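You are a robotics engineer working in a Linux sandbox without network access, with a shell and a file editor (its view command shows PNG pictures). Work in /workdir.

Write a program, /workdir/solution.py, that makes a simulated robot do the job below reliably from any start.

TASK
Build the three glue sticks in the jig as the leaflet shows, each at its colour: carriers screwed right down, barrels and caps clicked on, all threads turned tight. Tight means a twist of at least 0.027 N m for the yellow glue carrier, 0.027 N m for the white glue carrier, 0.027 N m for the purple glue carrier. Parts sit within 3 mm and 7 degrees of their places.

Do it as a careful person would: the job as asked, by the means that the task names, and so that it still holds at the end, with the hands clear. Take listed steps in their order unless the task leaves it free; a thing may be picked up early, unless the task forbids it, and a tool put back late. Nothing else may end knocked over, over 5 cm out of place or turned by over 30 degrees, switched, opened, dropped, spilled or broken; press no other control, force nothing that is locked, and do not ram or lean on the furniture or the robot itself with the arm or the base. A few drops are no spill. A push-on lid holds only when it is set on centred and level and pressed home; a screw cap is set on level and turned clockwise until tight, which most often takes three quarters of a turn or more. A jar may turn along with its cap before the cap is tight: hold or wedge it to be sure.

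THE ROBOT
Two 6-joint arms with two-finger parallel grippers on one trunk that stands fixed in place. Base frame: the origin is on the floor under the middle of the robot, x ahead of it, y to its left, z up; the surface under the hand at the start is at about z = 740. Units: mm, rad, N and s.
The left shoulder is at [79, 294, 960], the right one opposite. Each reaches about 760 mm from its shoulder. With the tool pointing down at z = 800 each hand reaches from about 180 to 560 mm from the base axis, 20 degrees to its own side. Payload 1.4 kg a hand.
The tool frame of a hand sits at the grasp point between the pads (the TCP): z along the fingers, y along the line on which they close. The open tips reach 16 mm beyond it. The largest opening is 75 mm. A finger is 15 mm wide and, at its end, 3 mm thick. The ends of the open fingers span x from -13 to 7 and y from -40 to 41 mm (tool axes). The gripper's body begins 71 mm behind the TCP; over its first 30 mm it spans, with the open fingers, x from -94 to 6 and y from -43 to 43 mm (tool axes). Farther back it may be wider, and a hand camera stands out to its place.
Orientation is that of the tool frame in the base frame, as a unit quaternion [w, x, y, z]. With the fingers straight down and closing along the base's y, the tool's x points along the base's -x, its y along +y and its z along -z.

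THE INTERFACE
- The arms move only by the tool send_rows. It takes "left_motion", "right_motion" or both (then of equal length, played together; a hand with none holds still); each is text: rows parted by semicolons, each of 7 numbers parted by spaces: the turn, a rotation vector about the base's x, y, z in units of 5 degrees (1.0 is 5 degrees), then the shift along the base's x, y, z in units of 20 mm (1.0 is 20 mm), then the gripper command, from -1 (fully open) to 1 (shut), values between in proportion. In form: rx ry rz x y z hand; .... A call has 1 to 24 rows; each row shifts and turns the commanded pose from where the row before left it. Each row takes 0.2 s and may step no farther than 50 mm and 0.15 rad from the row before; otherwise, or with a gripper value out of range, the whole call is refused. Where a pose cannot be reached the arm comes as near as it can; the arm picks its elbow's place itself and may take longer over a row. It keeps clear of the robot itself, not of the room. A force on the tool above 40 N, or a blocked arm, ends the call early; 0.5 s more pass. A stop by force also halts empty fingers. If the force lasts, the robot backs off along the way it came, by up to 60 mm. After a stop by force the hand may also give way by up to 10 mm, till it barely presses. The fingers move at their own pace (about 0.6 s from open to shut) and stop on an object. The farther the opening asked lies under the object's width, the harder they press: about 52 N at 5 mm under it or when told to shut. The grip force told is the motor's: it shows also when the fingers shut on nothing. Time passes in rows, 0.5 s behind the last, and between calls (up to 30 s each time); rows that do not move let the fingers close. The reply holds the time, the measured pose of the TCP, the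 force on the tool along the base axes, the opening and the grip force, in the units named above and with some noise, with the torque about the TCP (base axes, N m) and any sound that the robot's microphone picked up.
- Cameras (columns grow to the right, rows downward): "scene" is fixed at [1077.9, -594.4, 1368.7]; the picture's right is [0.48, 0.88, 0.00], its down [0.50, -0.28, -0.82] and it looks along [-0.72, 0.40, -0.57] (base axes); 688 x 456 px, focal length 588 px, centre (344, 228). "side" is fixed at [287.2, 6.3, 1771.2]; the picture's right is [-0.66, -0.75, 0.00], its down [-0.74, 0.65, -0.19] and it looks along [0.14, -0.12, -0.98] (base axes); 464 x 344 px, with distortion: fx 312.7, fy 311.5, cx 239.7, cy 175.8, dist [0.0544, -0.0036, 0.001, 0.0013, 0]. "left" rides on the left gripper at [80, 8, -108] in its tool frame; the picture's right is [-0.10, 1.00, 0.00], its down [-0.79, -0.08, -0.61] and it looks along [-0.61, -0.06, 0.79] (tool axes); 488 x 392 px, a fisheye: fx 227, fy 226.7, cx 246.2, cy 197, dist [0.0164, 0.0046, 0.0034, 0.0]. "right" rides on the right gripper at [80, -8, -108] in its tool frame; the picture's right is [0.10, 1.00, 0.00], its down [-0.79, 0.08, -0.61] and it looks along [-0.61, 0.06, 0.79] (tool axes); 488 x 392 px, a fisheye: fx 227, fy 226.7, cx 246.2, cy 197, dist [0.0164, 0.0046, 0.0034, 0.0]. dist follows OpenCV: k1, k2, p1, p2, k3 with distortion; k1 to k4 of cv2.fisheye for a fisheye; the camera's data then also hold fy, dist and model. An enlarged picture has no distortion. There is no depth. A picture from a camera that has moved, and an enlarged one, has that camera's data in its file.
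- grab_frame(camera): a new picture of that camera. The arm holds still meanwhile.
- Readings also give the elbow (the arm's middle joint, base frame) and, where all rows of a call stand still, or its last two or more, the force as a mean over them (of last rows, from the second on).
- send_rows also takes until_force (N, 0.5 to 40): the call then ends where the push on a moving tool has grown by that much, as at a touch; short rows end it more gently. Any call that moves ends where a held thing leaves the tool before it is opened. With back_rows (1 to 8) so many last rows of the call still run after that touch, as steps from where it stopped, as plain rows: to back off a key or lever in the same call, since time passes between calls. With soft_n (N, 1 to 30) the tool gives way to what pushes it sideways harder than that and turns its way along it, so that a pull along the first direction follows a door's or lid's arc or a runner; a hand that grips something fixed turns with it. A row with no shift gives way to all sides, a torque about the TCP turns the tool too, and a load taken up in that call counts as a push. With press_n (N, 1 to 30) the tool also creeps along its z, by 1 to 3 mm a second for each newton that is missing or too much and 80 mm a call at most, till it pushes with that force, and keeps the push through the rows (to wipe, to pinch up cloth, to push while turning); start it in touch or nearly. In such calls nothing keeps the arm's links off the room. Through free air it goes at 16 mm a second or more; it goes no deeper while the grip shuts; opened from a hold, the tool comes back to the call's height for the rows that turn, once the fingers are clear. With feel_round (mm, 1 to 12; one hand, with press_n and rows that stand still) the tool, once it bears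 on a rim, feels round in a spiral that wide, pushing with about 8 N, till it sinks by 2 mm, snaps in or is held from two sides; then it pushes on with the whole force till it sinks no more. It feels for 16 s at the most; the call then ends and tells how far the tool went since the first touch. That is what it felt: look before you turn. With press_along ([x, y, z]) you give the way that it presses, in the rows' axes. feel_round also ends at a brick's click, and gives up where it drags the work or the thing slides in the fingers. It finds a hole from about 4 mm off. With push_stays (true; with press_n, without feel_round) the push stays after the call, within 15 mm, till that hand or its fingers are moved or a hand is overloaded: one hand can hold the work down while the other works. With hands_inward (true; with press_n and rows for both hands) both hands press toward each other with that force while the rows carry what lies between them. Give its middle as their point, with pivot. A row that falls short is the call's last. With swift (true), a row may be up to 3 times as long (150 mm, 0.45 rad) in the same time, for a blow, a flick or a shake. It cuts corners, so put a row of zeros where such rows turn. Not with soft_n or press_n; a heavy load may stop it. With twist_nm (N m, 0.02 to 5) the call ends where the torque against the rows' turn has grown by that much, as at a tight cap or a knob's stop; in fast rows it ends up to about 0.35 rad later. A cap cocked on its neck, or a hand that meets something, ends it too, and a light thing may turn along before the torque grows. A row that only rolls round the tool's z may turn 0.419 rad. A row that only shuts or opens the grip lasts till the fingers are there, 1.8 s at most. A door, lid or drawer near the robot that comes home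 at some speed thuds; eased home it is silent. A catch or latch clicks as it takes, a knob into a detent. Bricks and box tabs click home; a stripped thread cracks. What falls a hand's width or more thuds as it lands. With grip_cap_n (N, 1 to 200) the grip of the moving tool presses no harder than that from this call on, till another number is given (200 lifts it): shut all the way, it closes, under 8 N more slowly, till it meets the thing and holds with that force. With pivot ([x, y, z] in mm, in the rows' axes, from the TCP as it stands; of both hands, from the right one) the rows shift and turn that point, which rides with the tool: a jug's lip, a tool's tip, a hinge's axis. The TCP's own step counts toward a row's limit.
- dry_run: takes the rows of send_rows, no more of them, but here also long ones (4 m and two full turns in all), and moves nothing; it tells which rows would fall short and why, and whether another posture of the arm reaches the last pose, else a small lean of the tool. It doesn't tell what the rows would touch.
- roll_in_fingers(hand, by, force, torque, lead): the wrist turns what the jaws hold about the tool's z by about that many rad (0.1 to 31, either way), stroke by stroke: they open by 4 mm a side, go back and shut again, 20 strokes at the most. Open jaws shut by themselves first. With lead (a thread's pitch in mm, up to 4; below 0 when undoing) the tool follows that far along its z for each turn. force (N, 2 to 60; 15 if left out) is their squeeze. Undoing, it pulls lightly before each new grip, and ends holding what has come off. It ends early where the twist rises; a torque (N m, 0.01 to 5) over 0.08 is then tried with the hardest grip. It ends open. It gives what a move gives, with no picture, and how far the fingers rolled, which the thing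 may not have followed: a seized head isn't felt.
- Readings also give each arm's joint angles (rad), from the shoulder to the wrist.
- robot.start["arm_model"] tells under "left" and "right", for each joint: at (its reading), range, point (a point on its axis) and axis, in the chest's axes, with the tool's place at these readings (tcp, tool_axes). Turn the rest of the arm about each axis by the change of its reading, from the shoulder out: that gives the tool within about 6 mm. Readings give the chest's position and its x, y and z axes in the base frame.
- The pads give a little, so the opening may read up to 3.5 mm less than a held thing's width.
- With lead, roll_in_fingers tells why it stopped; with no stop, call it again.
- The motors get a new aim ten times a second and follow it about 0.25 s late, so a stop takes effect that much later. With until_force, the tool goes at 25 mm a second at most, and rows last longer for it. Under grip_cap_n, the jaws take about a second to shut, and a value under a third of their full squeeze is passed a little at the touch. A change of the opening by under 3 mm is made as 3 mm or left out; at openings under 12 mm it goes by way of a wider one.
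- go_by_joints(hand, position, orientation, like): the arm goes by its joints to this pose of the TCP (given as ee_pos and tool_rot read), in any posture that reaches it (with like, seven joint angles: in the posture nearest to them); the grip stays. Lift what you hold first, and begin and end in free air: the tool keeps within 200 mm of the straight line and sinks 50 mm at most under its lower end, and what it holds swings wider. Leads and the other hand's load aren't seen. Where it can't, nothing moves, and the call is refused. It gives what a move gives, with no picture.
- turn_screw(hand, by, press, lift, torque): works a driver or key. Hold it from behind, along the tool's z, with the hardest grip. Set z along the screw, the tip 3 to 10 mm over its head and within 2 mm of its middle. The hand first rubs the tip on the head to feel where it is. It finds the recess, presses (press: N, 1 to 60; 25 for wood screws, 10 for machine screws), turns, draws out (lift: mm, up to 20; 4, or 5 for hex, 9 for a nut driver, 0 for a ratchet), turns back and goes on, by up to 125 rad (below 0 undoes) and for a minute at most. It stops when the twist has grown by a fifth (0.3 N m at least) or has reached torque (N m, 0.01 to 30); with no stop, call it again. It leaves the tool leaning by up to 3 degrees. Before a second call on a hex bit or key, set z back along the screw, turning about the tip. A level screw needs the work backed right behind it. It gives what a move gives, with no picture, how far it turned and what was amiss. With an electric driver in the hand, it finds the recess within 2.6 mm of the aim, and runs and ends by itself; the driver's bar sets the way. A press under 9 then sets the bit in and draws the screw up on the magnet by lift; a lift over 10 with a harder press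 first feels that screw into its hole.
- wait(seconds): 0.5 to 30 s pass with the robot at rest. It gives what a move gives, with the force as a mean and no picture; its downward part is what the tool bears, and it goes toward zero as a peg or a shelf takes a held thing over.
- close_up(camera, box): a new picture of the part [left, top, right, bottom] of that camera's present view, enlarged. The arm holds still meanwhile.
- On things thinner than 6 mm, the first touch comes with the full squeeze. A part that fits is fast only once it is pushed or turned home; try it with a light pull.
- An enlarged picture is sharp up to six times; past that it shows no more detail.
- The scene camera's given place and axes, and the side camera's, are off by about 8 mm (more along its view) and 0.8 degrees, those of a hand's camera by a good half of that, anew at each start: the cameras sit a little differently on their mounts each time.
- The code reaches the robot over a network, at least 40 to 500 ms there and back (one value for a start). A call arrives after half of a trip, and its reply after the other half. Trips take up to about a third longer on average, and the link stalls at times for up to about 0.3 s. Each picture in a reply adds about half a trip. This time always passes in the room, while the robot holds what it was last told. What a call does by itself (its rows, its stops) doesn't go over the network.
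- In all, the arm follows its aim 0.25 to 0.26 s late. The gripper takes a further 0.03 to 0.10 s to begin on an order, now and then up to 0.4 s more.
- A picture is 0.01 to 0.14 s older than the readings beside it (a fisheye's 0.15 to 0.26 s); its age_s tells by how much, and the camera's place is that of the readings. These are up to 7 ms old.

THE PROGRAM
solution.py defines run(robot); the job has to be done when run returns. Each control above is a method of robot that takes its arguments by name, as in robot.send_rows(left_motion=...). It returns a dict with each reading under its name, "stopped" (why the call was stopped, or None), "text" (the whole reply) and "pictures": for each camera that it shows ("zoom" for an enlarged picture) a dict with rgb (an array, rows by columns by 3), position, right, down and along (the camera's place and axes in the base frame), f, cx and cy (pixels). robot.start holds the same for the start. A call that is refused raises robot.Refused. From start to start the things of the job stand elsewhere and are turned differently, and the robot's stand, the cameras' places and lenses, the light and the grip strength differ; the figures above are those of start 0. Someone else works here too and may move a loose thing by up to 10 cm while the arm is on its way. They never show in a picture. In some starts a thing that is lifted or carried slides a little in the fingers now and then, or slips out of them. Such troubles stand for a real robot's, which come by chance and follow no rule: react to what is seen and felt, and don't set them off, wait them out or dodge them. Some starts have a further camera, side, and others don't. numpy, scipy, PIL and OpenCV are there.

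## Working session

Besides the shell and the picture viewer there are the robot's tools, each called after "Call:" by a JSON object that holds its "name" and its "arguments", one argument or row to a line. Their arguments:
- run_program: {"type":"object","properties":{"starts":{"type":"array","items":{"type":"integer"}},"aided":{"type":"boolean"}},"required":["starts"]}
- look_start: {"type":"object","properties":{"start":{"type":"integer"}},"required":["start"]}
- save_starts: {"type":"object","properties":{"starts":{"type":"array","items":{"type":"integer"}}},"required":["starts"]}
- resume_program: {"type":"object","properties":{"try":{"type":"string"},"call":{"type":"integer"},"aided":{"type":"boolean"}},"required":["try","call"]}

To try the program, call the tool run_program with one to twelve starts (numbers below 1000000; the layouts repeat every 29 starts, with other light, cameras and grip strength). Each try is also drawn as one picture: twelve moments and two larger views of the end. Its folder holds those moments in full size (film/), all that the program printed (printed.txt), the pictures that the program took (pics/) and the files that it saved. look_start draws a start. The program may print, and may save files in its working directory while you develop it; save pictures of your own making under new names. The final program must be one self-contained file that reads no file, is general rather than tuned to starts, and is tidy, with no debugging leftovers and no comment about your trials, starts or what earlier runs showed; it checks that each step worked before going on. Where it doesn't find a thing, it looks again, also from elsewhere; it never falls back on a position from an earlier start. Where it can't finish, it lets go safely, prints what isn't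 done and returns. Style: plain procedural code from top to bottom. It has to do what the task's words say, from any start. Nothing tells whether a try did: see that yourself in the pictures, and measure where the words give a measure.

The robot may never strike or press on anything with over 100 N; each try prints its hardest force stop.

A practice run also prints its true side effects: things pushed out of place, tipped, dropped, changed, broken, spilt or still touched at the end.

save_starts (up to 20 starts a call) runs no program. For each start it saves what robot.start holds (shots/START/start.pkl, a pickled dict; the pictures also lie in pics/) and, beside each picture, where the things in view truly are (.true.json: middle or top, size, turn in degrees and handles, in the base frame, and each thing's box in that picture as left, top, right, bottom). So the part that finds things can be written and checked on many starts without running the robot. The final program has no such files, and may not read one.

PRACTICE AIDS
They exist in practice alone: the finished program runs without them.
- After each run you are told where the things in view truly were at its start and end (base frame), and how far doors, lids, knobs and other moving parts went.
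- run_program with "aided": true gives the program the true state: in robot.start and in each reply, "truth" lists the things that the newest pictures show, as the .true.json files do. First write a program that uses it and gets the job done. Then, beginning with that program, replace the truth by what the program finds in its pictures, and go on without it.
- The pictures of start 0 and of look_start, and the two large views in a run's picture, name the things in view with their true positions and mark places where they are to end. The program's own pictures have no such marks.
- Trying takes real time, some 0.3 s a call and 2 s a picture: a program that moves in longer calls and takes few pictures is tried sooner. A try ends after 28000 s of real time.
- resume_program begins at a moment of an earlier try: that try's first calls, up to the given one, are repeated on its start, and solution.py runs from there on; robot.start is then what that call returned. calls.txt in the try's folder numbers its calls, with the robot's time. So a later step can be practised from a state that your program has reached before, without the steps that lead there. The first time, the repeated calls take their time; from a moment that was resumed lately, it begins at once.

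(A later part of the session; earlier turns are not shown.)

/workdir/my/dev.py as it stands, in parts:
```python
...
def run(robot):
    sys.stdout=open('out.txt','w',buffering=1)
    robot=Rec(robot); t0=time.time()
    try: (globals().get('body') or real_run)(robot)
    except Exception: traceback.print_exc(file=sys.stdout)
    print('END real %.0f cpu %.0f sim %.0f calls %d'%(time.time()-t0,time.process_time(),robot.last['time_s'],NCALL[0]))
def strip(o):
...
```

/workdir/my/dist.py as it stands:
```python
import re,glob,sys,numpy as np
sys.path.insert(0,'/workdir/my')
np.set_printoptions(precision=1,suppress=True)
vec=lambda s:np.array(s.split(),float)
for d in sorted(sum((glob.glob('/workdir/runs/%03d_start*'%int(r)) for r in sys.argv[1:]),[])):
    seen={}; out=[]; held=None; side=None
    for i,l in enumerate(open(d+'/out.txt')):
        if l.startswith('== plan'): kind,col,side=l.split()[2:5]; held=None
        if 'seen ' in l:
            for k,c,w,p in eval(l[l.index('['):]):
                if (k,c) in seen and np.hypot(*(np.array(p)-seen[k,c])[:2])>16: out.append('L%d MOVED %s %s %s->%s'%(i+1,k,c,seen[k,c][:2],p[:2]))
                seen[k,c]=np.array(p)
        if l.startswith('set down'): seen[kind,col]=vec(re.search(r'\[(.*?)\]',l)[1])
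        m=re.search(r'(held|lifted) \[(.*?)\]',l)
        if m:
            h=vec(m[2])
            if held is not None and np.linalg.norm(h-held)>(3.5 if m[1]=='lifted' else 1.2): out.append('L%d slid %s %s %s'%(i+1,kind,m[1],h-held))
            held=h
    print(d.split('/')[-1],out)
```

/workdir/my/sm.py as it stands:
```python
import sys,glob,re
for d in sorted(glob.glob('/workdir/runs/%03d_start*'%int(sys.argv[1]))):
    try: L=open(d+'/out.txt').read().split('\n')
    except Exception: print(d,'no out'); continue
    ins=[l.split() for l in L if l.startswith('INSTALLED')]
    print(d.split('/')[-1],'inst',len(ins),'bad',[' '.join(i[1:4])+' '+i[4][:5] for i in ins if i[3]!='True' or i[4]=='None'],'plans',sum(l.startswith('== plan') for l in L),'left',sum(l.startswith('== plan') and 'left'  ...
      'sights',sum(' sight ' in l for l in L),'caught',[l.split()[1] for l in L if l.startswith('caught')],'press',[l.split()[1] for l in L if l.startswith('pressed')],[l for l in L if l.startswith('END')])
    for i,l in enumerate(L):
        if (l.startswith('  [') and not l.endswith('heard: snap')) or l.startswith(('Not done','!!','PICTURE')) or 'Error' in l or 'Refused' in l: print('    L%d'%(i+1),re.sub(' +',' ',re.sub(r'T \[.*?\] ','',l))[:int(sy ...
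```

Call:
{"name": "run_program", "arguments": {
  "starts": [2,4,6,7,9,10,12,14,15,16,18,19]
}}

```text
start 2: the program ran to its end; ended at 1545 s after 885 calls; force stops 0; side effects: none; picture: runs/029_start2/film.png
truly, at the start (base frame, mm): yellow twist knob middle [391.0, 172.0, 774.0], turned -66.0 degrees; yellow glue core middle [495.0, 137.0, 778.0], turned -66.0 degrees; white twist knob middle [423.0, 104.0, 774.0], turned -66.0 degrees; white glue core middle [433.0, 273.0, 778.0], turned -66.0 degrees; purple twist knob middle [360.0, 240.0, 774.0], turned -66.0 degrees; purple glue core middle [464.0, 205.0, 778.0], turned -66.0 degrees; yellow glue carrier middle [350.0, 70.0, 750.0], turned -66.0 degrees; yellow stick barrel middle [460.0, -398.0, 786.0], turned -102.0 degrees; yellow sample cap middle [331.0, -447.0, 758.0], turned -102.0 degrees; white glue carrier middle [319.0, 139.0, 750.0], turned -66.0 degrees; white stick barrel middle [476.0, -324.0, 786.0], turned -102.0 degrees; white sample cap middle [363.0, -300.0, 758.0], turned -102.0 degrees; purple glue carrier middle [288.0, 207.0, 750.0], turned -66.0 degrees; purple stick barrel middle [444.0, -471.0, 786.0], turned -102.0 degrees; purple sample cap middle [347.0, -373.0, 758.0], turned -102.0 degrees; kitting tray middle [401.0, -385.0, 745.0], turned -102.0 degrees
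truly, at the end (base frame, mm): yellow twist knob middle [420.0, -20.0, 783.0], turned -90.0 degrees; yellow glue core middle [420.0, -21.0, 818.0], turned -102.0 degrees; white twist knob middle [420.0, -100.0, 783.0], turned -90.0 degrees; white glue core middle [420.0, -100.0, 818.0], turned -129.0 degrees; purple twist knob middle [420.0, -180.0, 782.0], turned -150.0 degrees; purple glue core middle [420.0, -181.0, 818.0], turned -132.0 degrees; yellow glue carrier middle [420.0, -20.0, 778.0], turned 100.0 degrees; yellow stick barrel middle [420.0, -20.0, 808.0], turned -50.0 degrees; yellow sample cap middle [420.0, -20.0, 851.0], turned -36.0 degrees; white glue carrier middle [420.0, -100.0, 778.0], turned 84.0 degrees; white stick barrel middle [420.0, -100.0, 808.0], turned -69.0 degrees; white sample cap middle [420.0, -100.0, 851.0], turned -73.0 degrees; purple glue carrier middle [420.0, -180.0, 778.0], turned 65.0 degrees; purple stick barrel middle [420.0, -180.0, 808.0], turned -59.0 degrees; purple sample cap middle [420.0, -180.0, 850.0], turned -78.0 degrees; kitting tray middle [401.0, -385.0, 745.0], turned -102.0 degrees

start 4: the program ran to its end; ended at 1391 s after 918 calls; force stops 0; side effects: none; picture: runs/029_start4/film.png
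truly, at the start (base frame, mm): yellow twist knob middle [381.0, 183.0, 774.0], turned -65.0 degrees; yellow glue core middle [486.0, 150.0, 778.0], turned -65.0 degrees; white twist knob middle [413.0, 116.0, 774.0], turned -65.0 degrees; white glue core middle [422.0, 285.0, 778.0], turned -65.0 degrees; purple twist knob middle [349.0, 251.0, 774.0], turned -65.0 degrees; purple glue core middle [454.0, 218.0, 778.0], turned -65.0 degrees; yellow glue carrier middle [341.0, 82.0, 750.0], turned -65.0 degrees; yellow stick barrel middle [456.0, -467.0, 786.0], turned -89.0 degrees; yellow sample cap middle [343.0, -544.0, 758.0], turned -89.0 degrees; white glue carrier middle [309.0, 149.0, 750.0], turned -65.0 degrees; white stick barrel middle [454.0, -392.0, 786.0], turned -89.0 degrees; white sample cap middle [339.0, -394.0, 758.0], turned -89.0 degrees; purple glue carrier middle [277.0, 217.0, 750.0], turned -65.0 degrees; purple stick barrel middle [458.0, -541.0, 786.0], turned -89.0 degrees; purple sample cap middle [341.0, -469.0, 758.0], turned -89.0 degrees; kitting tray middle [396.0, -468.0, 745.0], turned -89.0 degrees
truly, at the end (base frame, mm): yellow twist knob middle [420.0, -70.0, 783.0], turned -90.0 degrees; yellow glue core middle [420.0, -70.0, 818.0], turned -105.0 degrees; white twist knob middle [420.0, -150.0, 783.0], turned -92.0 degrees; white glue core middle [420.0, -150.0, 818.0], turned -135.0 degrees; purple twist knob middle [420.0, -230.0, 783.0], turned -151.0 degrees; purple glue core middle [420.0, -231.0, 818.0], turned -134.0 degrees; yellow stick barrel middle [420.0, -70.0, 808.0], turned -33.0 degrees; yellow sample cap middle [420.0, -70.0, 851.0], turned -15.0 degrees; white glue carrier middle [420.0, -150.0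, 778.0], turned 75.0 degrees; white stick barrel middle [420.0, -150.0, 808.0], turned -53.0 degrees; white sample cap middle [420.0, -150.0, 851.0], turned -47.0 degrees; purple glue carrier middle [420.0, -230.0, 778.0], turned 55.0 degrees; purple stick barrel middle [420.0, -231.0, 808.0], turned -45.0 degrees; purple sample cap middle [419.0, -231.0, 851.0], turned -46.0 degrees; kitting tray middle [396.0, -468.0, 745.0], turned -89.0 degrees

start 6: the program ran to its end; ended at 1422 s after 1001 calls; force stops 0; side effects: none; picture: runs/029_start6/film.png
truly, at the start (base frame, mm): yellow twist knob middle [472.0, 179.0, 774.0], turned -108.0 degrees; yellow glue core middle [524.0, 83.0, 778.0], turned -108.0 degrees; white twist knob middle [448.0, 108.0, 774.0], turned -108.0 degrees; white glue core middle [571.0, 225.0, 778.0], turned -108.0 degrees; purple twist knob middle [495.0, 250.0, 774.0], turned -108.0 degrees; purple glue core middle [548.0, 154.0, 778.0], turned -108.0 degrees; yellow glue carrier middle [372.0, 133.0, 750.0], turned -108.0 degrees; yellow stick barrel middle [527.0, -457.0, 786.0], turned -82.0 degrees; yellow sample cap middle [424.0, -548.0, 758.0], turned -82.0 degrees; white glue carrier middle [396.0, 204.0, 750.0], turned -108.0 degrees; white stick barrel middle [516.0, -383.0, 786.0], turned -82.0 degrees; white sample cap middle [402.0, -400.0, 758.0], turned -82.0 degrees; purple glue carrier middle [420.0, 275.0, 750.0], turned -108.0 degrees; purple stick barrel middle [538.0, -532.0, 786.0], turned -82.0 degrees; purple sample cap middle [413.0, -474.0, 758.0], turned -82.0 degrees; kitting tray middle [468.0, -466.0, 745.0], turned -82.0 degrees
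truly, at the end (base frame, mm): yellow twist knob middle [520.0, -70.0, 783.0], turned -150.0 degrees; yellow glue core middle [520.0, -70.0, 818.0], turned -121.0 degrees; white twist knob middle [520.0, -150.0, 783.0], turned -150.0 degrees; white glue core middle [520.0, -150.0, 818.0], turned -160.0 degrees; purple twist knob middle [520.0, -230.0, 783.0], turned -152.0 degrees; purple glue core middle [367.0, -50.0, 752.0], turned -133.0 degrees; yellow glue carrier middle [520.0, -70.0, 778.0], turned 44.0 degrees; yellow stick barrel middle [520.0, -70.0, 808.0], turned -35.0 degrees; yellow sample cap middle [520.0, -70.0, 851.0], turned -20.0 degrees; white glue carrier middle [520.0, -150.0, 778.0], turned 33.0 degrees; white stick barrel middle [520.0, -150.0, 808.0], turned -53.0 degrees; white sample cap middle [520.0, -150.0, 851.0], turned -47.0 degrees; purple glue carrier middle [520.0, -230.0, 778.0], turned 3.0 degrees; purple stick barrel middle [538.0, -532.0, 786.0], turned -82.0 degrees; purple sample cap middle [413.0, -474.0, 758.0], turned -82.0 degrees; kitting tray middle [468.0, -466.0, 745.0], turned -82.0 degrees

start 7: the program ran to its end; ended at 1376 s after 922 calls; force stops 0; side effects: none; picture: runs/029_start7/film.png
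truly, at the start (base frame, mm): yellow twist knob middle [491.0, 112.0, 774.0], turned -100.0 degrees; yellow glue core middle [557.0, 25.0, 778.0], turned -100.0 degrees; white twist knob middle [479.0, 38.0, 774.0], turned -100.0 degrees; white glue core middle [583.0, 173.0, 778.0], turned -100.0 degrees; purple twist knob middle [504.0, 186.0, 774.0], turned -100.0 degrees; purple glue core middle [570.0, 99.0, 778.0], turned -100.0 degrees; yellow glue carrier middle [400.0, 52.0, 750.0], turned -100.0 degrees; yellow stick barrel middle [589.0, -517.0, 786.0], turned -122.0 degrees; yellow sample cap middle [452.0, -519.0, 758.0], turned -122.0 degrees; white glue carrier middle [412.0, 126.0, 750.0], turned -100.0 degrees; white stick barrel middle [629.0, -453.0, 786.0], turned -122.0 degrees; white sample cap middle [532.0, -392.0, 758.0], turned -122.0 degrees; purple glue carrier middle [425.0, 200.0, 750.0], turned -100.0 degrees; purple stick barrel middle [549.0, -580.0, 786.0], turned -122.0 degrees; purple sample cap middle [492.0, -456.0, 758.0], turned -122.0 degrees; kitting tray middle [491.0, 112.0, 745.0], turned -100.0 degrees
truly, at the end (base frame, mm): yellow twist knob middle [570.0, -120.0, 783.0], turned -150.0 degrees; yellow glue core middle [569.0, -120.0, 818.0], turned -114.0 degrees; white twist knob middle [570.0, -200.0, 783.0], turned -151.0 degrees; white glue core middle [570.0, -200.0, 818.0], turned -156.0 degrees; purple twist knob middle [570.0, -280.0, 783.0], turned -150.0 degrees; purple glue core middle [570.0, -281.0, 818.0], turned -157.0 degrees; yellow glue carrier middle [570.0, -120.0, 778.0], turned 54.0 degrees; yellow stick barrel middle [570.0, -120.0, 808.0], turned -80.0 degrees; yellow sample cap middle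 [570.0, -120.0, 851.0], turned -73.0 degrees; white glue carrier middle [570.0, -200.0, 778.0], turned 39.0 degrees; white stick barrel middle [570.0, -200.0, 808.0], turned -92.0 degrees; white sample cap middle [570.0, -200.0, 851.0], turned -100.0 degrees; purple glue carrier middle [570.0, -280.0, 778.0], turned 15.0 degrees; purple stick barrel middle [570.0, -280.0, 808.0], turned -89.0 degrees; purple sample cap middle [570.0, -280.0, 851.0], turned -99.0 degrees; kitting tray middle [538.0, -485.0, 745.0], turned -122.0 degrees

start 9: the program ran to its end; ended at 1391 s after 860 calls; force stops 0; side effects: none; picture: runs/029_start9/film.png
truly, at the start (base frame, mm): yellow twist knob middle [385.0, 181.0, 774.0], turned -96.0 degrees; yellow glue core middle [457.0, 98.0, 778.0], turned -96.0 degrees; white twist knob middle [377.0, 106.0, 774.0], turned -96.0 degrees; white glue core middle [473.0, 247.0, 778.0], turned -96.0 degrees; purple twist knob middle [394.0, 256.0, 774.0], turned -96.0 degrees; purple glue core middle [465.0, 172.0, 778.0], turned -96.0 degrees; yellow glue carrier middle [298.0, 115.0, 750.0], turned -96.0 degrees; yellow stick barrel middle [476.0, -391.0, 786.0], turned -75.0 degrees; yellow sample cap middle [385.0, -493.0, 758.0], turned -75.0 degrees; white glue carrier middle [306.0, 190.0, 750.0], turned -96.0 degrees; white stick barrel middle [457.0, -319.0, 786.0], turned -75.0 degrees; white sample cap middle [346.0, -348.0, 758.0], turned -75.0 degrees; purple glue carrier middle [314.0, 264.0, 750.0], turned -96.0 degrees; purple stick barrel middle [496.0, -464.0, 786.0], turned -75.0 degrees; purple sample cap middle [365.0, -421.0, 758.0], turned -75.0 degrees; kitting tray middle [418.0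, -407.0, 745.0], turned -75.0 degrees
truly, at the end (base frame, mm): yellow twist knob middle [470.0, -20.0, 782.0], turned -91.0 degrees; yellow glue core middle [470.0, -20.0, 818.0], turned -104.0 degrees; white twist knob middle [470.0, -100.0, 783.0], turned -150.0 degrees; white glue core middle [470.0, -100.0, 818.0], turned -152.0 degrees; purple glue core middle [469.0, -181.0, 818.0], turned -151.0 degrees; yellow glue carrier middle [470.0, -20.0, 778.0], turned 57.0 degrees; yellow stick barrel middle [470.0, -20.0, 808.0], turned -24.0 degrees; yellow sample cap middle [470.0, -20.0, 851.0], turned 2.0 degrees; white glue carrier middle [470.0, -100.0, 778.0], turned 46.0 degrees; white stick barrel middle [470.0, -100.0, 808.0], turned -45.0 degrees; white sample cap middle [470.0, -100.0, 851.0], turned -37.0 degrees; purple glue carrier middle [469.0, -180.0, 778.0], turned 17.0 degrees; purple stick barrel middle [469.0, -180.0, 808.0], turned -37.0 degrees; purple sample cap middle [469.0, -180.0, 851.0], turned -36.0 degrees; kitting tray middle [418.0, -407.0, 745.0], turned -75.0 degrees

start 10: the program ran to its end; ended at 1430 s after 836 calls; force stops 0; side effects: none; picture: runs/029_start10/film.png
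truly, at the start (base frame, mm): yellow twist knob middle [514.0, 17.0, 774.0], turned -113.0 degrees; yellow glue core middle [558.0, -84.0, 778.0], turned -113.0 degrees; white twist knob middle [484.0, -52.0, 774.0], turned -113.0 degrees; white glue core middle [617.0, 54.0, 778.0], turned -113.0 degrees; purple twist knob middle [543.0, 86.0, 774.0], turned -113.0 degrees; purple glue core middle [587.0, -15.0, 778.0], turned -113.0 degrees; yellow glue carrier middle [411.0, -21.0, 750.0], turned -113.0 degrees; yellow stick barrel middle [548.0, -598.0, 786.0], turned -94.0 degrees; yellow sample cap middle [428.0, -664.0, 758.0], turned -94.0 degrees; white glue carrier middle [440.0, 48.0, 750.0], turned -113.0 degrees; white stick barrel middle [554.0, -523.0, 786.0], turned -94.0 degrees; white sample cap middle [439.0, -514.0, 758.0], turned -94.0 degrees; purple glue carrier middle [469.0, 117.0, 750.0], turned -113.0 degrees; purple stick barrel middle [543.0, -673.0, 786.0], turned -94.0 degrees; purple sample cap middle [433.0, -589.0, 758.0], turned -94.0 degrees; kitting tray middle [514.0, 17.0, 745.0], turned -113.0 degrees
truly, at the end (base frame, mm): yellow twist knob middle [520.0, -220.0, 783.0], turned -150.0 degrees; yellow glue core middle [520.0, -220.0, 818.0], turned -126.0 degrees; white twist knob middle [520.0, -300.0, 783.0], turned -151.0 degrees; white glue core middle [520.0, -300.0, 818.0], turned -170.0 degrees; purple twist knob middle [519.0, -380.0, 783.0], turned -150.0 degrees; purple glue core middle [520.0, -380.0, 818.0], turned -151.0 degrees; yellow glue carrier middle [520.0, -220.0, 778.0], turned 37.0 degrees; yellow stick barrel middle [520.0, -220.0, 808.0], turned -53.0 degrees; yellow sample cap middle [520.0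, -220.0, 851.0], turned -39.0 degrees; white glue carrier middle [520.0, -300.0, 778.0], turned 23.0 degrees; white stick barrel middle [520.0, -300.0, 808.0], turned -70.0 degrees; white sample cap middle [520.0, -300.0, 851.0], turned -64.0 degrees; purple glue carrier middle [519.0, -380.0, 778.0], turned 10.0 degrees; purple stick barrel middle [519.0, -380.0, 808.0], turned -66.0 degrees; purple sample cap middle [519.0, -380.0, 851.0], turned -66.0 degrees; kitting tray middle [488.0, -593.0, 745.0], turned -94.0 degrees

start 12: the program ran to its end; ended at 1471 s after 1013 calls; force stops 0; side effects: none; picture: runs/029_start12/film.png
truly, at the start (base frame, mm): yellow twist knob middle [339.0, 198.0, 774.0], turned -95.0 degrees; yellow glue core middle [413.0, 116.0, 778.0], turned -95.0 degrees; white twist knob middle [333.0, 123.0, 774.0], turned -95.0 degrees; white glue core middle [425.0, 266.0, 778.0], turned -95.0 degrees; purple twist knob middle [346.0, 273.0, 774.0], turned -95.0 degrees; purple glue core middle [419.0, 191.0, 778.0], turned -95.0 degrees; yellow glue carrier middle [253.0, 130.0, 750.0], turned -95.0 degrees; yellow stick barrel middle [447.0, -415.0, 786.0], turned -88.0 degrees; yellow sample cap middle [335.0, -493.0, 758.0], turned -88.0 degrees; white glue carrier middle [260.0, 205.0, 750.0], turned -95.0 degrees; white stick barrel middle [445.0, -340.0, 786.0], turned -88.0 degrees; white sample cap middle [330.0, -344.0, 758.0], turned -88.0 degrees; purple glue carrier middle [266.0, 280.0, 750.0], turned -95.0 degrees; purple stick barrel middle [450.0, -490.0, 786.0], turned -88.0 degrees; purple sample cap middle [332.0, -418.0, 758.0], turned -88.0 degrees; kitting tray middle [387.0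, -417.0, 745.0], turned -88.0 degrees
truly, at the end (base frame, mm): yellow twist knob middle [420.0, -20.0, 783.0], turned -90.0 degrees; yellow glue core middle [420.0, -21.0, 818.0], turned -107.0 degrees; white twist knob middle [420.0, -100.0, 783.0], turned -150.0 degrees; white glue core middle [419.0, -100.0, 818.0], turned -160.0 degrees; purple twist knob middle [420.0, -180.0, 783.0], turned 150.0 degrees; purple glue core middle [419.0, 191.0, 778.0], turned -95.0 degrees; yellow glue carrier middle [420.0, -20.0, 778.0], turned 55.0 degrees; yellow stick barrel middle [420.0, -20.0, 808.0], turned -34.0 degrees; yellow sample cap middle [420.0, -20.0, 851.0], turned -15.0 degrees; white glue carrier middle [420.0, -100.0, 778.0], turned 45.0 degrees; white stick barrel middle [420.0, -100.0, 808.0], turned -51.0 degrees; white sample cap middle [420.0, -100.0, 851.0], turned -49.0 degrees; purple glue carrier middle [266.0, 280.0, 750.0], turned -95.0 degrees; purple stick barrel middle [450.0, -490.0, 786.0], turned -88.0 degrees; purple sample cap middle [332.0, -418.0, 758.0], turned -88.0 degrees; kitting tray middle [387.0, -417.0, 745.0], turned -88.0 degrees

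start 14: the program ran to its end; ended at 1322 s after 993 calls; force stops 0; side effects: none; picture: runs/029_start14/film.png
truly, at the start (base frame, mm): yellow twist knob middle [541.0, 173.0, 774.0], turned -109.0 degrees; yellow glue core middle [591.0, 76.0, 778.0], turned -109.0 degrees; white twist knob middle [516.0, 103.0, 774.0], turned -109.0 degrees; white glue core middle [641.0, 217.0, 778.0], turned -109.0 degrees; purple twist knob middle [566.0, 244.0, 774.0], turned -109.0 degrees; purple glue core middle [616.0, 147.0, 778.0], turned -109.0 degrees; yellow glue carrier middle [440.0, 129.0, 750.0], turned -109.0 degrees; yellow stick barrel middle [578.0, -401.0, 786.0], turned -80.0 degrees; yellow sample cap middle [479.0, -496.0, 758.0], turned -80.0 degrees; white glue carrier middle [465.0, 200.0, 750.0], turned -109.0 degrees; white stick barrel middle [564.0, -328.0, 786.0], turned -80.0 degrees; white sample cap middle [451.0, -348.0, 758.0], turned -80.0 degrees; purple glue carrier middle [490.0, 271.0, 750.0], turned -109.0 degrees; purple stick barrel middle [592.0, -475.0, 786.0], turned -80.0 degrees; purple sample cap middle [465.0, -422.0, 758.0], turned -80.0 degrees; kitting tray middle [541.0, 173.0, 745.0], turned -109.0 degrees
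truly, at the end (base frame, mm): yellow twist knob middle [501.0, 28.0, 754.0], turned 90.0 degrees; yellow glue core middle [591.0, 76.0, 778.0], turned -109.0 degrees; white twist knob middle [570.0, -100.0, 783.0], turned -150.0 degrees; white glue core middle [641.0, 217.0, 778.0], turned -109.0 degrees; purple twist knob middle [567.0, -176.0, 785.0], turned 104.0 degrees; purple glue core middle [616.0, 147.0, 778.0], turned -109.0 degrees; yellow glue carrier middle [482.0, 29.0, 753.0], turned 112.0 degrees; yellow stick barrel middle [578.0, -401.0, 786.0], turned -80.0 degrees; yellow sample cap middle [479.0, -496.0, 758.0], turned -80.0 degrees; white glue carrier middle [455.0, -57.0, 746.0], turned -133.0 degrees; white stick barrel middle [564.0, -328.0, 786.0], turned -80.0 degrees; white sample cap middle [451.0, -348.0, 758.0], turned -80.0 degrees; purple glue carrier middle [568.0, -177.0, 781.0], turned -92.0 degrees; purple stick barrel middle [592.0, -475.0, 786.0], turned -80.0 degrees; purple sample cap middle [465.0, -422.0, 758.0], turned -80.0 degrees; kitting tray middle [519.0, -412.0, 745.0], turned -80.0 degrees

start 15: the program ran to its end; ended at 1856 s after 1082 calls; force stops 0; side effects: none; picture: runs/029_start15/film.png
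truly, at the start (base frame, mm): yellow twist knob middle [516.0, 172.0, 774.0], turned -86.0 degrees; yellow glue core middle [601.0, 103.0, 778.0], turned -86.0 degrees; white twist knob middle [521.0, 98.0, 774.0], turned -86.0 degrees; white glue core middle [591.0, 252.0, 778.0], turned -86.0 degrees; purple twist knob middle [511.0, 247.0, 774.0], turned -86.0 degrees; purple glue core middle [596.0, 177.0, 778.0], turned -86.0 degrees; yellow glue carrier middle [441.0, 92.0, 750.0], turned -86.0 degrees; yellow stick barrel middle [553.0, -456.0, 786.0], turned -89.0 degrees; yellow sample cap middle [440.0, -534.0, 758.0], turned -89.0 degrees; white glue carrier middle [436.0, 167.0, 750.0], turned -86.0 degrees; white stick barrel middle [551.0, -381.0, 786.0], turned -89.0 degrees; white sample cap middle [436.0, -384.0, 758.0], turned -89.0 degrees; purple glue carrier middle [431.0, 242.0, 750.0], turned -86.0 degrees; purple stick barrel middle [555.0, -531.0, 786.0], turned -89.0 degrees; purple sample cap middle [438.0, -459.0, 758.0], turned -89.0 degrees; kitting tray middle [516.0, 172.0, 745.0], turned -86.0 degrees
truly, at the end (base frame, mm): yellow twist knob middle [570.0, -70.0, 782.0], turned -150.0 degrees; yellow glue core middle [570.0, -70.0, 818.0], turned -112.0 degrees; white twist knob middle [570.0, -150.0, 783.0], turned -150.0 degrees; white glue core middle [571.0, -150.0, 818.0], turned -134.0 degrees; purple twist knob middle [569.0, -230.0, 783.0], turned -150.0 degrees; purple glue core middle [570.0, -230.0, 818.0], turned -135.0 degrees; yellow glue carrier middle [570.0, -70.0, 778.0], turned 70.0 degrees; yellow stick barrel middle [569.0, -70.0, 808.0], turned -47.0 degrees; yellow sample cap middle [569.0, -70.0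, 850.0], turned -32.0 degrees; white glue carrier middle [570.0, -150.0, 778.0], turned 59.0 degrees; white stick barrel middle [570.0, -150.0, 808.0], turned -61.0 degrees; white sample cap middle [570.0, -150.0, 851.0], turned -59.0 degrees; purple glue carrier middle [569.0, -230.0, 778.0], turned 40.0 degrees; purple stick barrel middle [569.0, -230.0, 808.0], turned -54.0 degrees; purple sample cap middle [569.0, -230.0, 851.0], turned -57.0 degrees; kitting tray middle [493.0, -458.0, 745.0], turned -89.0 degrees

start 16: the program ran to its end; ended at 1228 s after 827 calls; force stops 0; side effects: none; picture: runs/029_start16/film.png
truly, at the start (base frame, mm): yellow twist knob middle [523.0, 0.0, 774.0], turned -97.0 degrees; yellow glue core middle [594.0, -83.0, 778.0], turned -97.0 degrees; white twist knob middle [514.0, -74.0, 774.0], turned -97.0 degrees; white glue core middle [611.0, 66.0, 778.0], turned -97.0 degrees; purple twist knob middle [531.0, 75.0, 774.0], turned -97.0 degrees; purple glue core middle [602.0, -9.0, 778.0], turned -97.0 degrees; yellow glue carrier middle [435.0, -65.0, 750.0], turned -97.0 degrees; yellow stick barrel middle [536.0, -535.0, 786.0], turned -66.0 degrees; yellow sample cap middle [461.0, -650.0, 758.0], turned -66.0 degrees; white glue carrier middle [443.0, 10.0, 750.0], turned -97.0 degrees; white stick barrel middle [506.0, -466.0, 786.0], turned -66.0 degrees; white sample cap middle [400.0, -513.0, 758.0], turned -66.0 degrees; purple glue carrier middle [452.0, 84.0, 750.0], turned -97.0 degrees; purple stick barrel middle [566.0, -603.0, 786.0], turned -66.0 degrees; purple sample cap middle [431.0, -581.0, 758.0], turned -66.0 degrees; kitting tray middle [481.0, -559.0, 745.0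], turned -66.0 degrees
truly, at the end (base frame, mm): yellow twist knob middle [520.0, -170.0, 782.0], turned -150.0 degrees; yellow glue core middle [521.0, -170.0, 818.0], turned -103.0 degrees; white twist knob middle [520.0, -250.0, 783.0], turned -150.0 degrees; white glue core middle [519.0, -250.0, 818.0], turned -142.0 degrees; purple twist knob middle [520.0, -330.0, 783.0], turned -150.0 degrees; purple glue core middle [520.0, -330.0, 818.0], turned -146.0 degrees; yellow glue carrier middle [520.0, -170.0, 778.0], turned 66.0 degrees; yellow stick barrel middle [520.0, -170.0, 808.0], turned -24.0 degrees; yellow sample cap middle [520.0, -170.0, 850.0], turned -9.0 degrees; white glue carrier middle [520.0, -250.0, 778.0], turned 52.0 degrees; white stick barrel middle [520.0, -250.0, 808.0], turned -39.0 degrees; white sample cap middle [520.0, -250.0, 851.0], turned -28.0 degrees; purple glue carrier middle [520.0, -330.0, 778.0], turned 36.0 degrees; purple stick barrel middle [520.0, -330.0, 808.0], turned -38.0 degrees; purple sample cap middle [520.0, -330.0, 851.0], turned -33.0 degrees; kitting tray middle [481.0, -559.0, 745.0], turned -66.0 degrees

start 18: the program ran to its end; ended at 1391 s after 948 calls; force stops 0; side effects: none; picture: runs/029_start18/film.png
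truly, at the start (base frame, mm): yellow twist knob middle [462.0, 161.0, 774.0], turned -91.0 degrees; yellow glue core middle [540.0, 84.0, 778.0], turned -91.0 degrees; white twist knob middle [460.0, 86.0, 774.0], turned -91.0 degrees; white glue core middle [544.0, 234.0, 778.0], turned -91.0 degrees; purple twist knob middle [464.0, 236.0, 774.0], turned -91.0 degrees; purple glue core middle [542.0, 159.0, 778.0], turned -91.0 degrees; yellow glue carrier middle [380.0, 88.0, 750.0], turned -91.0 degrees; yellow stick barrel middle [569.0, -398.0, 786.0], turned -73.0 degrees; yellow sample cap middle [482.0, -504.0, 758.0], turned -73.0 degrees; white glue carrier middle [382.0, 163.0, 750.0], turned -91.0 degrees; white stick barrel middle [547.0, -326.0, 786.0], turned -73.0 degrees; white sample cap middle [437.0, -360.0, 758.0], turned -73.0 degrees; purple glue carrier middle [384.0, 238.0, 750.0], turned -91.0 degrees; purple stick barrel middle [592.0, -469.0, 786.0], turned -73.0 degrees; purple sample cap middle [459.0, -432.0, 758.0], turned -73.0 degrees; kitting tray middle [462.0, 161.0, 745.0], turned -91.0 degrees
truly, at the end (base frame, mm): yellow twist knob middle [520.0, -70.0, 783.0], turned 150.0 degrees; yellow glue core middle [521.0, -70.0, 818.0], turned -116.0 degrees; white twist knob middle [520.0, -150.0, 783.0], turned -150.0 degrees; white glue core middle [520.0, -150.0, 818.0], turned -141.0 degrees; purple twist knob middle [520.0, -231.0, 783.0], turned -150.0 degrees; purple glue core middle [520.0, -231.0, 818.0], turned -142.0 degrees; yellow glue carrier middle [520.0, -70.0, 778.0], turned 5.0 degrees; yellow stick barrel middle [520.0, -70.0, 808.0], turned -34.0 degrees; yellow sample cap middle [520.0, -70.0,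 851.0], turned -31.0 degrees; white glue carrier middle [520.0, -150.0, 778.0], turned 52.0 degrees; white stick barrel middle [520.0, -150.0, 808.0], turned -51.0 degrees; white sample cap middle [520.0, -150.0, 851.0], turned -44.0 degrees; purple glue carrier middle [520.0, -231.0, 778.0], turned 33.0 degrees; purple stick barrel middle [520.0, -231.0, 808.0], turned -47.0 degrees; purple sample cap middle [520.0, -231.0, 851.0], turned -45.0 degrees; kitting tray middle [512.0, -416.0, 745.0], turned -73.0 degrees

start 19: the program ran to its end; ended at 1387 s after 927 calls; force stops 0; side effects: none; picture: runs/029_start19/film.png
truly, at the start (base frame, mm): yellow twist knob middle [466.0, 165.0, 774.0], turned -93.0 degrees; yellow glue core middle [541.0, 85.0, 778.0], turned -93.0 degrees; white twist knob middle [461.0, 90.0, 774.0], turned -93.0 degrees; white glue core middle [550.0, 235.0, 778.0], turned -93.0 degrees; purple twist knob middle [470.0, 240.0, 774.0], turned -93.0 degrees; purple glue core middle [546.0, 160.0, 778.0], turned -93.0 degrees; yellow glue carrier middle [381.0, 95.0, 750.0], turned -93.0 degrees; yellow stick barrel middle [497.0, -499.0, 786.0], turned -106.0 degrees; yellow sample cap middle [366.0, -540.0, 758.0], turned -106.0 degrees; white glue carrier middle [386.0, 170.0, 750.0], turned -93.0 degrees; white stick barrel middle [517.0, -427.0, 786.0], turned -106.0 degrees; white sample cap middle [407.0, -396.0, 758.0], turned -106.0 degrees; purple glue carrier middle [390.0, 245.0, 750.0], turned -93.0 degrees; purple stick barrel middle [476.0, -571.0, 786.0], turned -106.0 degrees; purple sample cap middle [386.0, -468.0, 758.0], turned -106.0 degrees; kitting tray middle [466.0, 165.0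, 745.0], turned -93.0 degrees
truly, at the end (base frame, mm): yellow twist knob middle [469.0, -70.0, 783.0], turned -90.0 degrees; yellow glue core middle [469.0, -70.0, 818.0], turned -126.0 degrees; white twist knob middle [470.0, -150.0, 783.0], turned -150.0 degrees; white glue core middle [470.0, -149.0, 818.0], turned -150.0 degrees; purple twist knob middle [470.0, -230.0, 782.0], turned -150.0 degrees; purple glue core middle [469.0, -230.0, 818.0], turned -154.0 degrees; yellow glue carrier middle [469.0, -70.0, 778.0], turned 65.0 degrees; yellow stick barrel middle [469.0, -70.0, 808.0], turned -49.0 degrees; yellow sample cap middle [469.0, -70.0, 851.0], turned -37.0 degrees; white glue carrier middle [470.0, -150.0, 778.0], turned 52.0 degrees; white stick barrel middle [469.0, -150.0, 808.0], turned -69.0 degrees; white sample cap middle [469.0, -150.0, 851.0], turned -69.0 degrees; purple glue carrier middle [470.0, -230.0, 778.0], turned 19.0 degrees; purple stick barrel middle [470.0, -230.0, 808.0], turned -62.0 degrees; purple sample cap middle [470.0, -230.0, 850.0], turned -68.0 degrees; kitting tray middle [439.0, -483.0, 745.0], turned -106.0 degrees
```

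```bash
cd /workdir; python3 my/sm.py 29 150 | sed -e "s/'//g" -e 's/END real//'; python3 my/dist.py 29 | sed -e "s/'L[0-9]* slid [a-z]* [a-z]* \[[^]]*\]',* *//g" | grep -v '\[\]'
```

```text
029_start10 inst 15 bad [] plans 18 left 2 sights 148 caught [] press [24, 18, 18, 24, 24, 24] [ 1490 cpu 91 sim 1430 calls 836]
    L285 !! not gripped
029_start12 inst 11 bad [] plans 29 left 18 sights 121 caught [] press [21, 18, 18, 15] [ 1466 cpu 131 sim 1471 calls 1013]
    L134  [352 583s] send_rows l {} [234.2, 381.0, 913.4] F [1.5, 0.9, 1.7] op 45.9 0.0 left hand out of reach, approached as far as the arm can: row 10 (row 1
    L136  [354 584s] send_rows l {} [234.2, 380.8, 913.3] F [-0.2, -0.9, 0.8] op 45.9 0.1 left hand out of reach, approached as far as the arm can: row 1 (row 
    L138  [356 585s] send_rows l {} [234.2, 380.8, 913.3] F [0.2, 1.3, 1.3] op 45.9 0.0 left hand out of reach, approached as far as the arm can: row 1 (row 1:
    L140  [358 587s] send_rows l {} [234.1, 380.8, 913.3] F [0.0, -0.3, 0.5] op 45.9 0.1 left hand out of reach, approached as far as the arm can: row 1 (row 1
    L142 !! not gripped
    L145  [376 617s] send_rows l {} [233.1, 383.5, 912.0] F [-0.3, 0.3, 2.5] op 46.6 0.0 left hand out of reach, approached as far as the arm can: row 10 (row 
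    L147  [378 618s] send_rows l {} [233.3, 383.1, 912.1] F [-0.5, 0.3, 0.1] op 46.6 0.1 left hand out of reach, approached as far as the arm can: row 1 (row 1
    L149  [380 619s] send_rows l {} [233.3, 383.1, 912.1] F [-0.3, 0.9, 0.3] op 46.6 0.1 left hand out of reach, approached as far as the arm can: row 1 (row 1
    L151  [382 620s] send_rows l {} [233.3, 383.1, 912.1] F [0.1, 0.3, 0.1] op 46.6 0.0 left hand out of reach, approached as far as the arm can: row 1 (row 1:
    L153 !! not gripped
    L156  [400 651s] send_rows l {} [233.8, 382.0, 912.3] F [0.8, 0.3, 0.7] op 46.6 0.0 left hand out of reach, approached as far as the arm can: row 11 (row 1
    L158  [402 652s] send_rows l {} [233.8, 382.0, 912.2] F [0.8, 0.5, 0.3] op 46.6 0.1 left hand out of reach, approached as far as the arm can: row 1 (row 1:
    L160  [404 653s] send_rows l {} [233.7, 382.0, 912.2] F [0.8, 1.0, 0.8] op 46.6 0.0 left hand out of reach, approached as far as the arm can: row 1 (row 1:
    L162  [406 654s] send_rows l {} [233.7, 382.0, 912.2] F [0.9, -0.2, 0.7] op 46.6 0.0 left hand out of reach, approached as far as the arm can: row 1 (row 1
    L164 !! not gripped
    L167  [424 685s] send_rows l {} [234.3, 378.4, 913.1] F [0.1, -1.0, -0.1] op 45.9 0.1 left hand out of reach, approached as far as the arm can: row 11 (row
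    L169  [426 686s] send_rows l {} [234.4, 378.7, 913.0] F [-1.1, -1.5, 0.4] op 45.9 0.1 left hand out of reach, approached as far as the arm can: row 1 (row 
    L171  [428 687s] send_rows l {} [234.4, 378.7, 913.0] F [-0.8, -0.2, -1.1] op 45.9 0.0 left hand out of reach, approached as far as the arm can: row 1 (row
    L173  [430 688s] send_rows l {} [234.4, 378.8, 913.0] F [-1.0, -0.7, -0.8] op 45.9 0.0 left hand out of reach, approached as far as the arm can: row 1 (row
    L175 !! not gripped
    L178  [448 718s] send_rows l {} [233.4, 381.9, 912.8] F [0.1, -0.7, 0.2] op 46.6 0.0 left hand out of reach, approached as far as the arm can: row 11 (row 
    L180  [450 720s] send_rows l {} [233.4, 381.9, 912.8] F [0.6, 0.2, -0.7] op 46.6 0.1 left hand out of reach, approached as far as the arm can: row 1 (row 1
    L182  [452 721s] send_rows l {} [233.4, 381.9, 912.8] F [0.5, 0.0, 0.2] op 46.6 0.0 left hand out of reach, approached as far as the arm can: row 1 (row 1:
    L184  [454 722s] send_rows l {} [233.4, 381.9, 912.8] F [0.8, 1.0, -0.3] op 46.6 0.1 left hand out of reach, approached as far as the arm can: row 1 (row 1
    L186 !! not gripped
    L189  [472 751s] send_rows l {} [234.0, 382.5, 914.5] F [1.4, 1.8, 1.4] op 45.9 0.2 left hand out of reach, approached as far as the arm can: row 10 (row 1
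    L191  [474 753s] send_rows l {} [233.9, 382.5, 914.5] F [1.4, 0.3, 1.2] op 45.9 0.1 left hand out of reach, approached as far as the arm can: row 1 (row 1:
    L193  [476 754s] send_rows l {} [233.9, 382.5, 914.4] F [0.6, 0.3, 0.8] op 45.9 0.2 left hand out of reach, approached as far as the arm can: row 1 (row 1:
    L195  [478 755s] send_rows l {} [234.0, 381.8, 913.5] F [0.2, 1.2, 0.9] op 45.9 0.1 left hand out of reach, approached as far as the arm can: row 1 (row 1:
    L197 !! not gripped
    L200  [496 785s] send_rows l {} [233.8, 381.3, 914.1] F [1.3, 1.7, 0.3] op 46.2 0.0 left hand out of reach, approached as far as the arm can: row 10 (row 1
    L202  [498 786s] send_rows l {} [233.8, 381.1, 914.1] F [0.1, 1.5, 0.2] op 46.2 0.1 left hand out of reach, approached as far as the arm can: row 1 (row 1:
    L204  [500 787s] send_rows l {} [233.8, 381.1, 914.1] F [0.2, 0.6, 0.9] op 46.2 0.1 left hand out of reach, approached as far as the arm can: row 1 (row 1:
    L206  [502 788s] send_rows l {} [233.8, 381.1, 914.0] F [1.6, 1.5, 0.9] op 46.2 0.1 left hand out of reach, approached as far as the arm can: row 1 (row 1:
    L208 !! not gripped
    L211  [520 818s] send_rows l {} [235.3, 377.8, 912.1] F [-1.6, -2.2, -2.0] op 45.9 0.1 left hand out of reach, approached as far as the arm can: row 11 (ro
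    L213  [522 820s] send_rows l {} [235.3, 378.1, 912.0] F [0.0, -0.7, -0.5] op 45.9 0.1 left hand out of reach, approached as far as the arm can: row 1 (row 
    L215  [524 821s] send_rows l {} [235.3, 378.1, 912.1] F [-0.9, -0.4, -0.9] op 45.9 0.1 left hand out of reach, approached as far as the arm can: row 1 (row
    L217  [526 822s] send_rows l {} [235.4, 378.2, 912.1] F [-0.1, -0.9, -0.7] op 45.9 0.0 left hand out of reach, approached as far as the arm can: row 1 (row
    L219 !! not gripped
    L372  [835 1217s] send_rows l {} [252.8, 311.4, 914.0] F [-1.0, -0.2, 2.0] op 46.6 0.0 left hand out of reach, approached as far as the arm can: row 12 (ro
    L374  [837 1218s] send_rows l {} [252.8, 311.3, 913.9] F [-0.3, -0.8, 1.3] op 46.6 0.1 left hand out of reach, approached as far as the arm can: row 1 (row
    L376  [839 1219s] send_rows l {} [252.7, 311.3, 913.9] F [-0.9, 1.0, 1.5] op 46.6 0.1 left hand out of reach, approached as far as the arm can: row 1 (row 
    L378  [841 1220s] send_rows l {} [252.7, 311.3, 913.9] F [-1.0, 0.2, 0.2] op 46.6 0.1 left hand out of reach, approached as far as the arm can: row 1 (row 
    L380 !! not gripped
    L383  [859 1251s] send_rows l {} [249.6, 327.8, 918.1] F [-0.4, 0.3, 2.0] op 45.9 0.0 left hand out of reach, approached as far as the arm can: row 12 (row
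    L385  [861 1252s] send_rows l {} [249.5, 327.8, 918.0] F [-0.1, -0.9, 0.9] op 45.9 0.0 left hand out of reach, approached as far as the arm can: row 1 (row
    L387  [863 1253s] send_rows l {} [249.5, 327.8, 918.0] F [-0.4, 0.6, 0.2] op 45.9 0.0 left hand out of reach, approached as far as the arm can: row 1 (row 
    L389  [865 1254s] send_rows l {} [249.5, 327.8, 918.0] F [-0.4, -0.2, 0.9] op 45.9 0.1 left hand out of reach, approached as far as the arm can: row 1 (row
    L391 !! not gripped
    L395  [885 1288s] send_rows l {} [262.8, 276.8, 890.6] F [-0.6, -0.9, 2.6] op 46.6 0.1 left hand out of reach, approached as far as the arm can: row 1 (row
    L397  [887 1289s] send_rows l {} [262.7, 276.9, 890.6] F [-1.1, 0.2, 1.5] op 46.6 0.0 left hand out of reach, approached as far as the arm can: row 1 (row 
    L399  [889 1290s] send_rows l {} [262.7, 276.9, 890.5] F [-0.1, 0.2, 1.8] op 46.6 0.1 left hand out of reach, approached as far as the arm can: row 1 (row 
    L401 !! not gripped
    L404  [907 1321s] send_rows l {} [252.9, 308.6, 914.3] F [1.0, -0.8, 1.7] op 46.6 0.1 left hand out of reach, approached as far as the arm can: row 12 (row
    L406  [909 1322s] send_rows l {} [252.8, 308.5, 914.2] F [-0.4, 0.2, 1.1] op 46.6 0.1 left hand out of reach, approached as far as the arm can: row 1 (row 
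    L408  [911 1323s] send_rows l {} [252.8, 308.5, 914.2] F [0.1, 1.1, 0.9] op 46.6 0.1 left hand out of reach, approached as far as the arm can: row 1 (row 1
    L410  [913 1324s] send_rows l {} [252.8, 308.5, 914.2] F [-1.2, 0.1, 1.4] op 46.6 0.1 left hand out of reach, approached as far as the arm can: row 1 (row 
    L412 !! not gripped
    L416  [933 1357s] send_rows l {} [262.2, 277.0, 891.2] F [-1.1, 0.2, 1.6] op 45.9 0.0 left hand out of reach, approached as far as the arm can: row 2 (row 
    L418  [935 1358s] send_rows l {} [262.2, 277.1, 891.2] F [-0.2, -1.1, 0.3] op 45.9 0.0 left hand out of reach, approached as far as the arm can: row 1 (row
    L420  [937 1360s] send_rows l {} [262.2, 277.1, 891.1] F [0.5, -1.1, 1.2] op 45.9 0.0 left hand out of reach, approached as far as the arm can: row 1 (row 
    L422 !! not gripped
    L425  [955 1390s] send_rows l {} [245.9, 336.8, 921.8] F [-2.3, -1.8, -0.5] op 46.2 0.0 left hand out of reach, approached as far as the arm can: row 11 (r
    L427  [957 1391s] send_rows l {} [245.6, 336.9, 921.3] F [-0.1, -0.7, -0.3] op 46.2 0.1 left hand out of reach, approached as far as the arm can: row 1 (ro
    L429  [959 1392s] send_rows l {} [245.6, 336.9, 921.3] F [-0.2, -0.9, -0.1] op 46.2 0.0 left hand out of reach, approached as far as the arm can: row 1 (ro
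    L431  [961 1394s] send_rows l {} [245.6, 336.9, 921.3] F [0.3, -0.8, -0.1] op 46.2 0.0 left hand out of reach, approached as far as the arm can: row 1 (row
    L433 !! not gripped
    L436  [979 1424s] send_rows l {} [249.4, 327.3, 918.3] F [-0.4, -0.2, 1.3] op 45.9 0.1 left hand out of reach, approached as far as the arm can: row 12 (ro
    L438  [981 1425s] send_rows l {} [249.3, 327.3, 918.2] F [-0.2, 0.8, 0.6] op 45.9 0.1 left hand out of reach, approached as far as the arm can: row 1 (row 
    L440  [983 1426s] send_rows l {} [249.3, 327.3, 918.2] F [-0.6, -0.8, 1.4] op 45.9 0.1 left hand out of reach, approached as far as the arm can: row 1 (row
    L442  [985 1427s] send_rows l {} [249.3, 327.3, 918.2] F [-1.1, -0.4, 0.7] op 45.9 0.1 left hand out of reach, approached as far as the arm can: row 1 (row
    L444 !! not gripped
    L448  [1005 1459s] send_rows l {} [263.2, 279.1, 889.2] F [0.7, -0.7, 1.9] op 46.2 0.2 left hand out of reach, approached as far as the arm can: row 1 (row
    L450  [1007 1460s] send_rows l {} [263.1, 279.1, 889.2] F [1.3, 0.4, 0.4] op 46.2 0.1 left hand out of reach, approached as far as the arm can: row 1 (row 
    L452  [1009 1462s] send_rows l {} [263.1, 279.1, 889.2] F [-0.8, 0.2, 0.7] op 46.2 0.0 left hand out of reach, approached as far as the arm can: row 1 (row
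    L454 !! not gripped
    L455 Not done on the purple stick: carrier, core, barrel, cap.
029_start14 inst 5 bad [carrier yellow False None, carrier purple False None] plans 22 left 4 sights 48 caught [] press [] [ 1383 cpu 218 sim 1322 calls 993]
    L20 !! gone (knob, white)
    L24 !! gone (knob, white)
    L28 !! gone (knob, white)
    L32 !! gone (knob, white)
    L36 !! gone (knob, white)
    L40 !! gone (knob, white)
    L44 !! gone (knob, white)
    L48 !! gone (knob, white)
    L119 !! lost carrier yellow [561.18 -30.3 824.82] 37.6
    L167 !! lost carrier purple [ 557.6 -191.63 799.27] 37.9
    L270 Not done on the yellow stick: carrier, core, barrel, cap.
    L271 Not done on the white stick: carrier, core, barrel, cap.
    L272 Not done on the purple stick: carrier, core, barrel, cap.
029_start15 inst 15 bad [] plans 22 left 7 sights 187 caught [] press [21, 33, 24, 18, 27, 18] [ 1775 cpu 106 sim 1856 calls 1082]
029_start16 inst 15 bad [] plans 17 left 2 sights 151 caught [] press [21, 18, 15, 24, 18, 27] [ 1321 cpu 90 sim 1228 calls 827]
029_start18 inst 15 bad [] plans 20 left 5 sights 170 caught [] press [21, 18, 21, 18, 15, 18] [ 1453 cpu 98 sim 1391 calls 948]
029_start19 inst 15 bad [] plans 21 left 6 sights 146 caught [] press [18, 24, 21, 12, 21, 12] [ 1373 cpu 93 sim 1387 calls 927]
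029_start2 inst 15 bad [] plans 20 left 4 sights 148 caught [] press [18, 24, 21, 27, 21, 21] [ 1540 cpu 91 sim 1545 calls 885]
    L297 !! not gripped
029_start4 inst 15 bad [] plans 19 left 4 sights 171 caught [] press [24, 24, 18, 27, 21, 18] [ 1442 cpu 95 sim 1391 calls 918]
029_start6 inst 12 bad [] plans 18 left 5 sights 127 caught [] press [21, 21, 21, 12] [ 1483 cpu 127 sim 1422 calls 1001]
    L206  [564 967s] send_rows r {} [417.2, -94.5, 902.0] F [-1.7, -1.0, -3.3] op 11.7 0.1 stopped in row 5 (right hand): the held thing left the tool; the com
    L207 !! lost core purple [411.34 -95.11 900.41] 0.0
    L355 Not done on the purple stick: core, barrel, cap.
029_start7 inst 15 bad [] plans 19 left 4 sights 163 caught [] press [21, 24, 21, 12, 27, 21] [ 1492 cpu 95 sim 1376 calls 922]
    L106  [281 428s] send_rows r {} [571.0, -121.3, 793.6] F [2.5, 0.4, -0.1] op 5.0 0.2 stopped in row 17 (right hand): the held thing left the tool; the comm
029_start9 inst 15 bad [] plans 19 left 4 sights 140 caught [] press [18, 18, 21, 15, 21, 12] [ 1416 cpu 88 sim 1391 calls 860]
029_start10 ['L286 MOVED cap white [ 436. -514.]->[496.0, -553.0]']
029_start2 ['L298 MOVED cap purple [ 342. -370.]->[390.0, -350.0]']
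```

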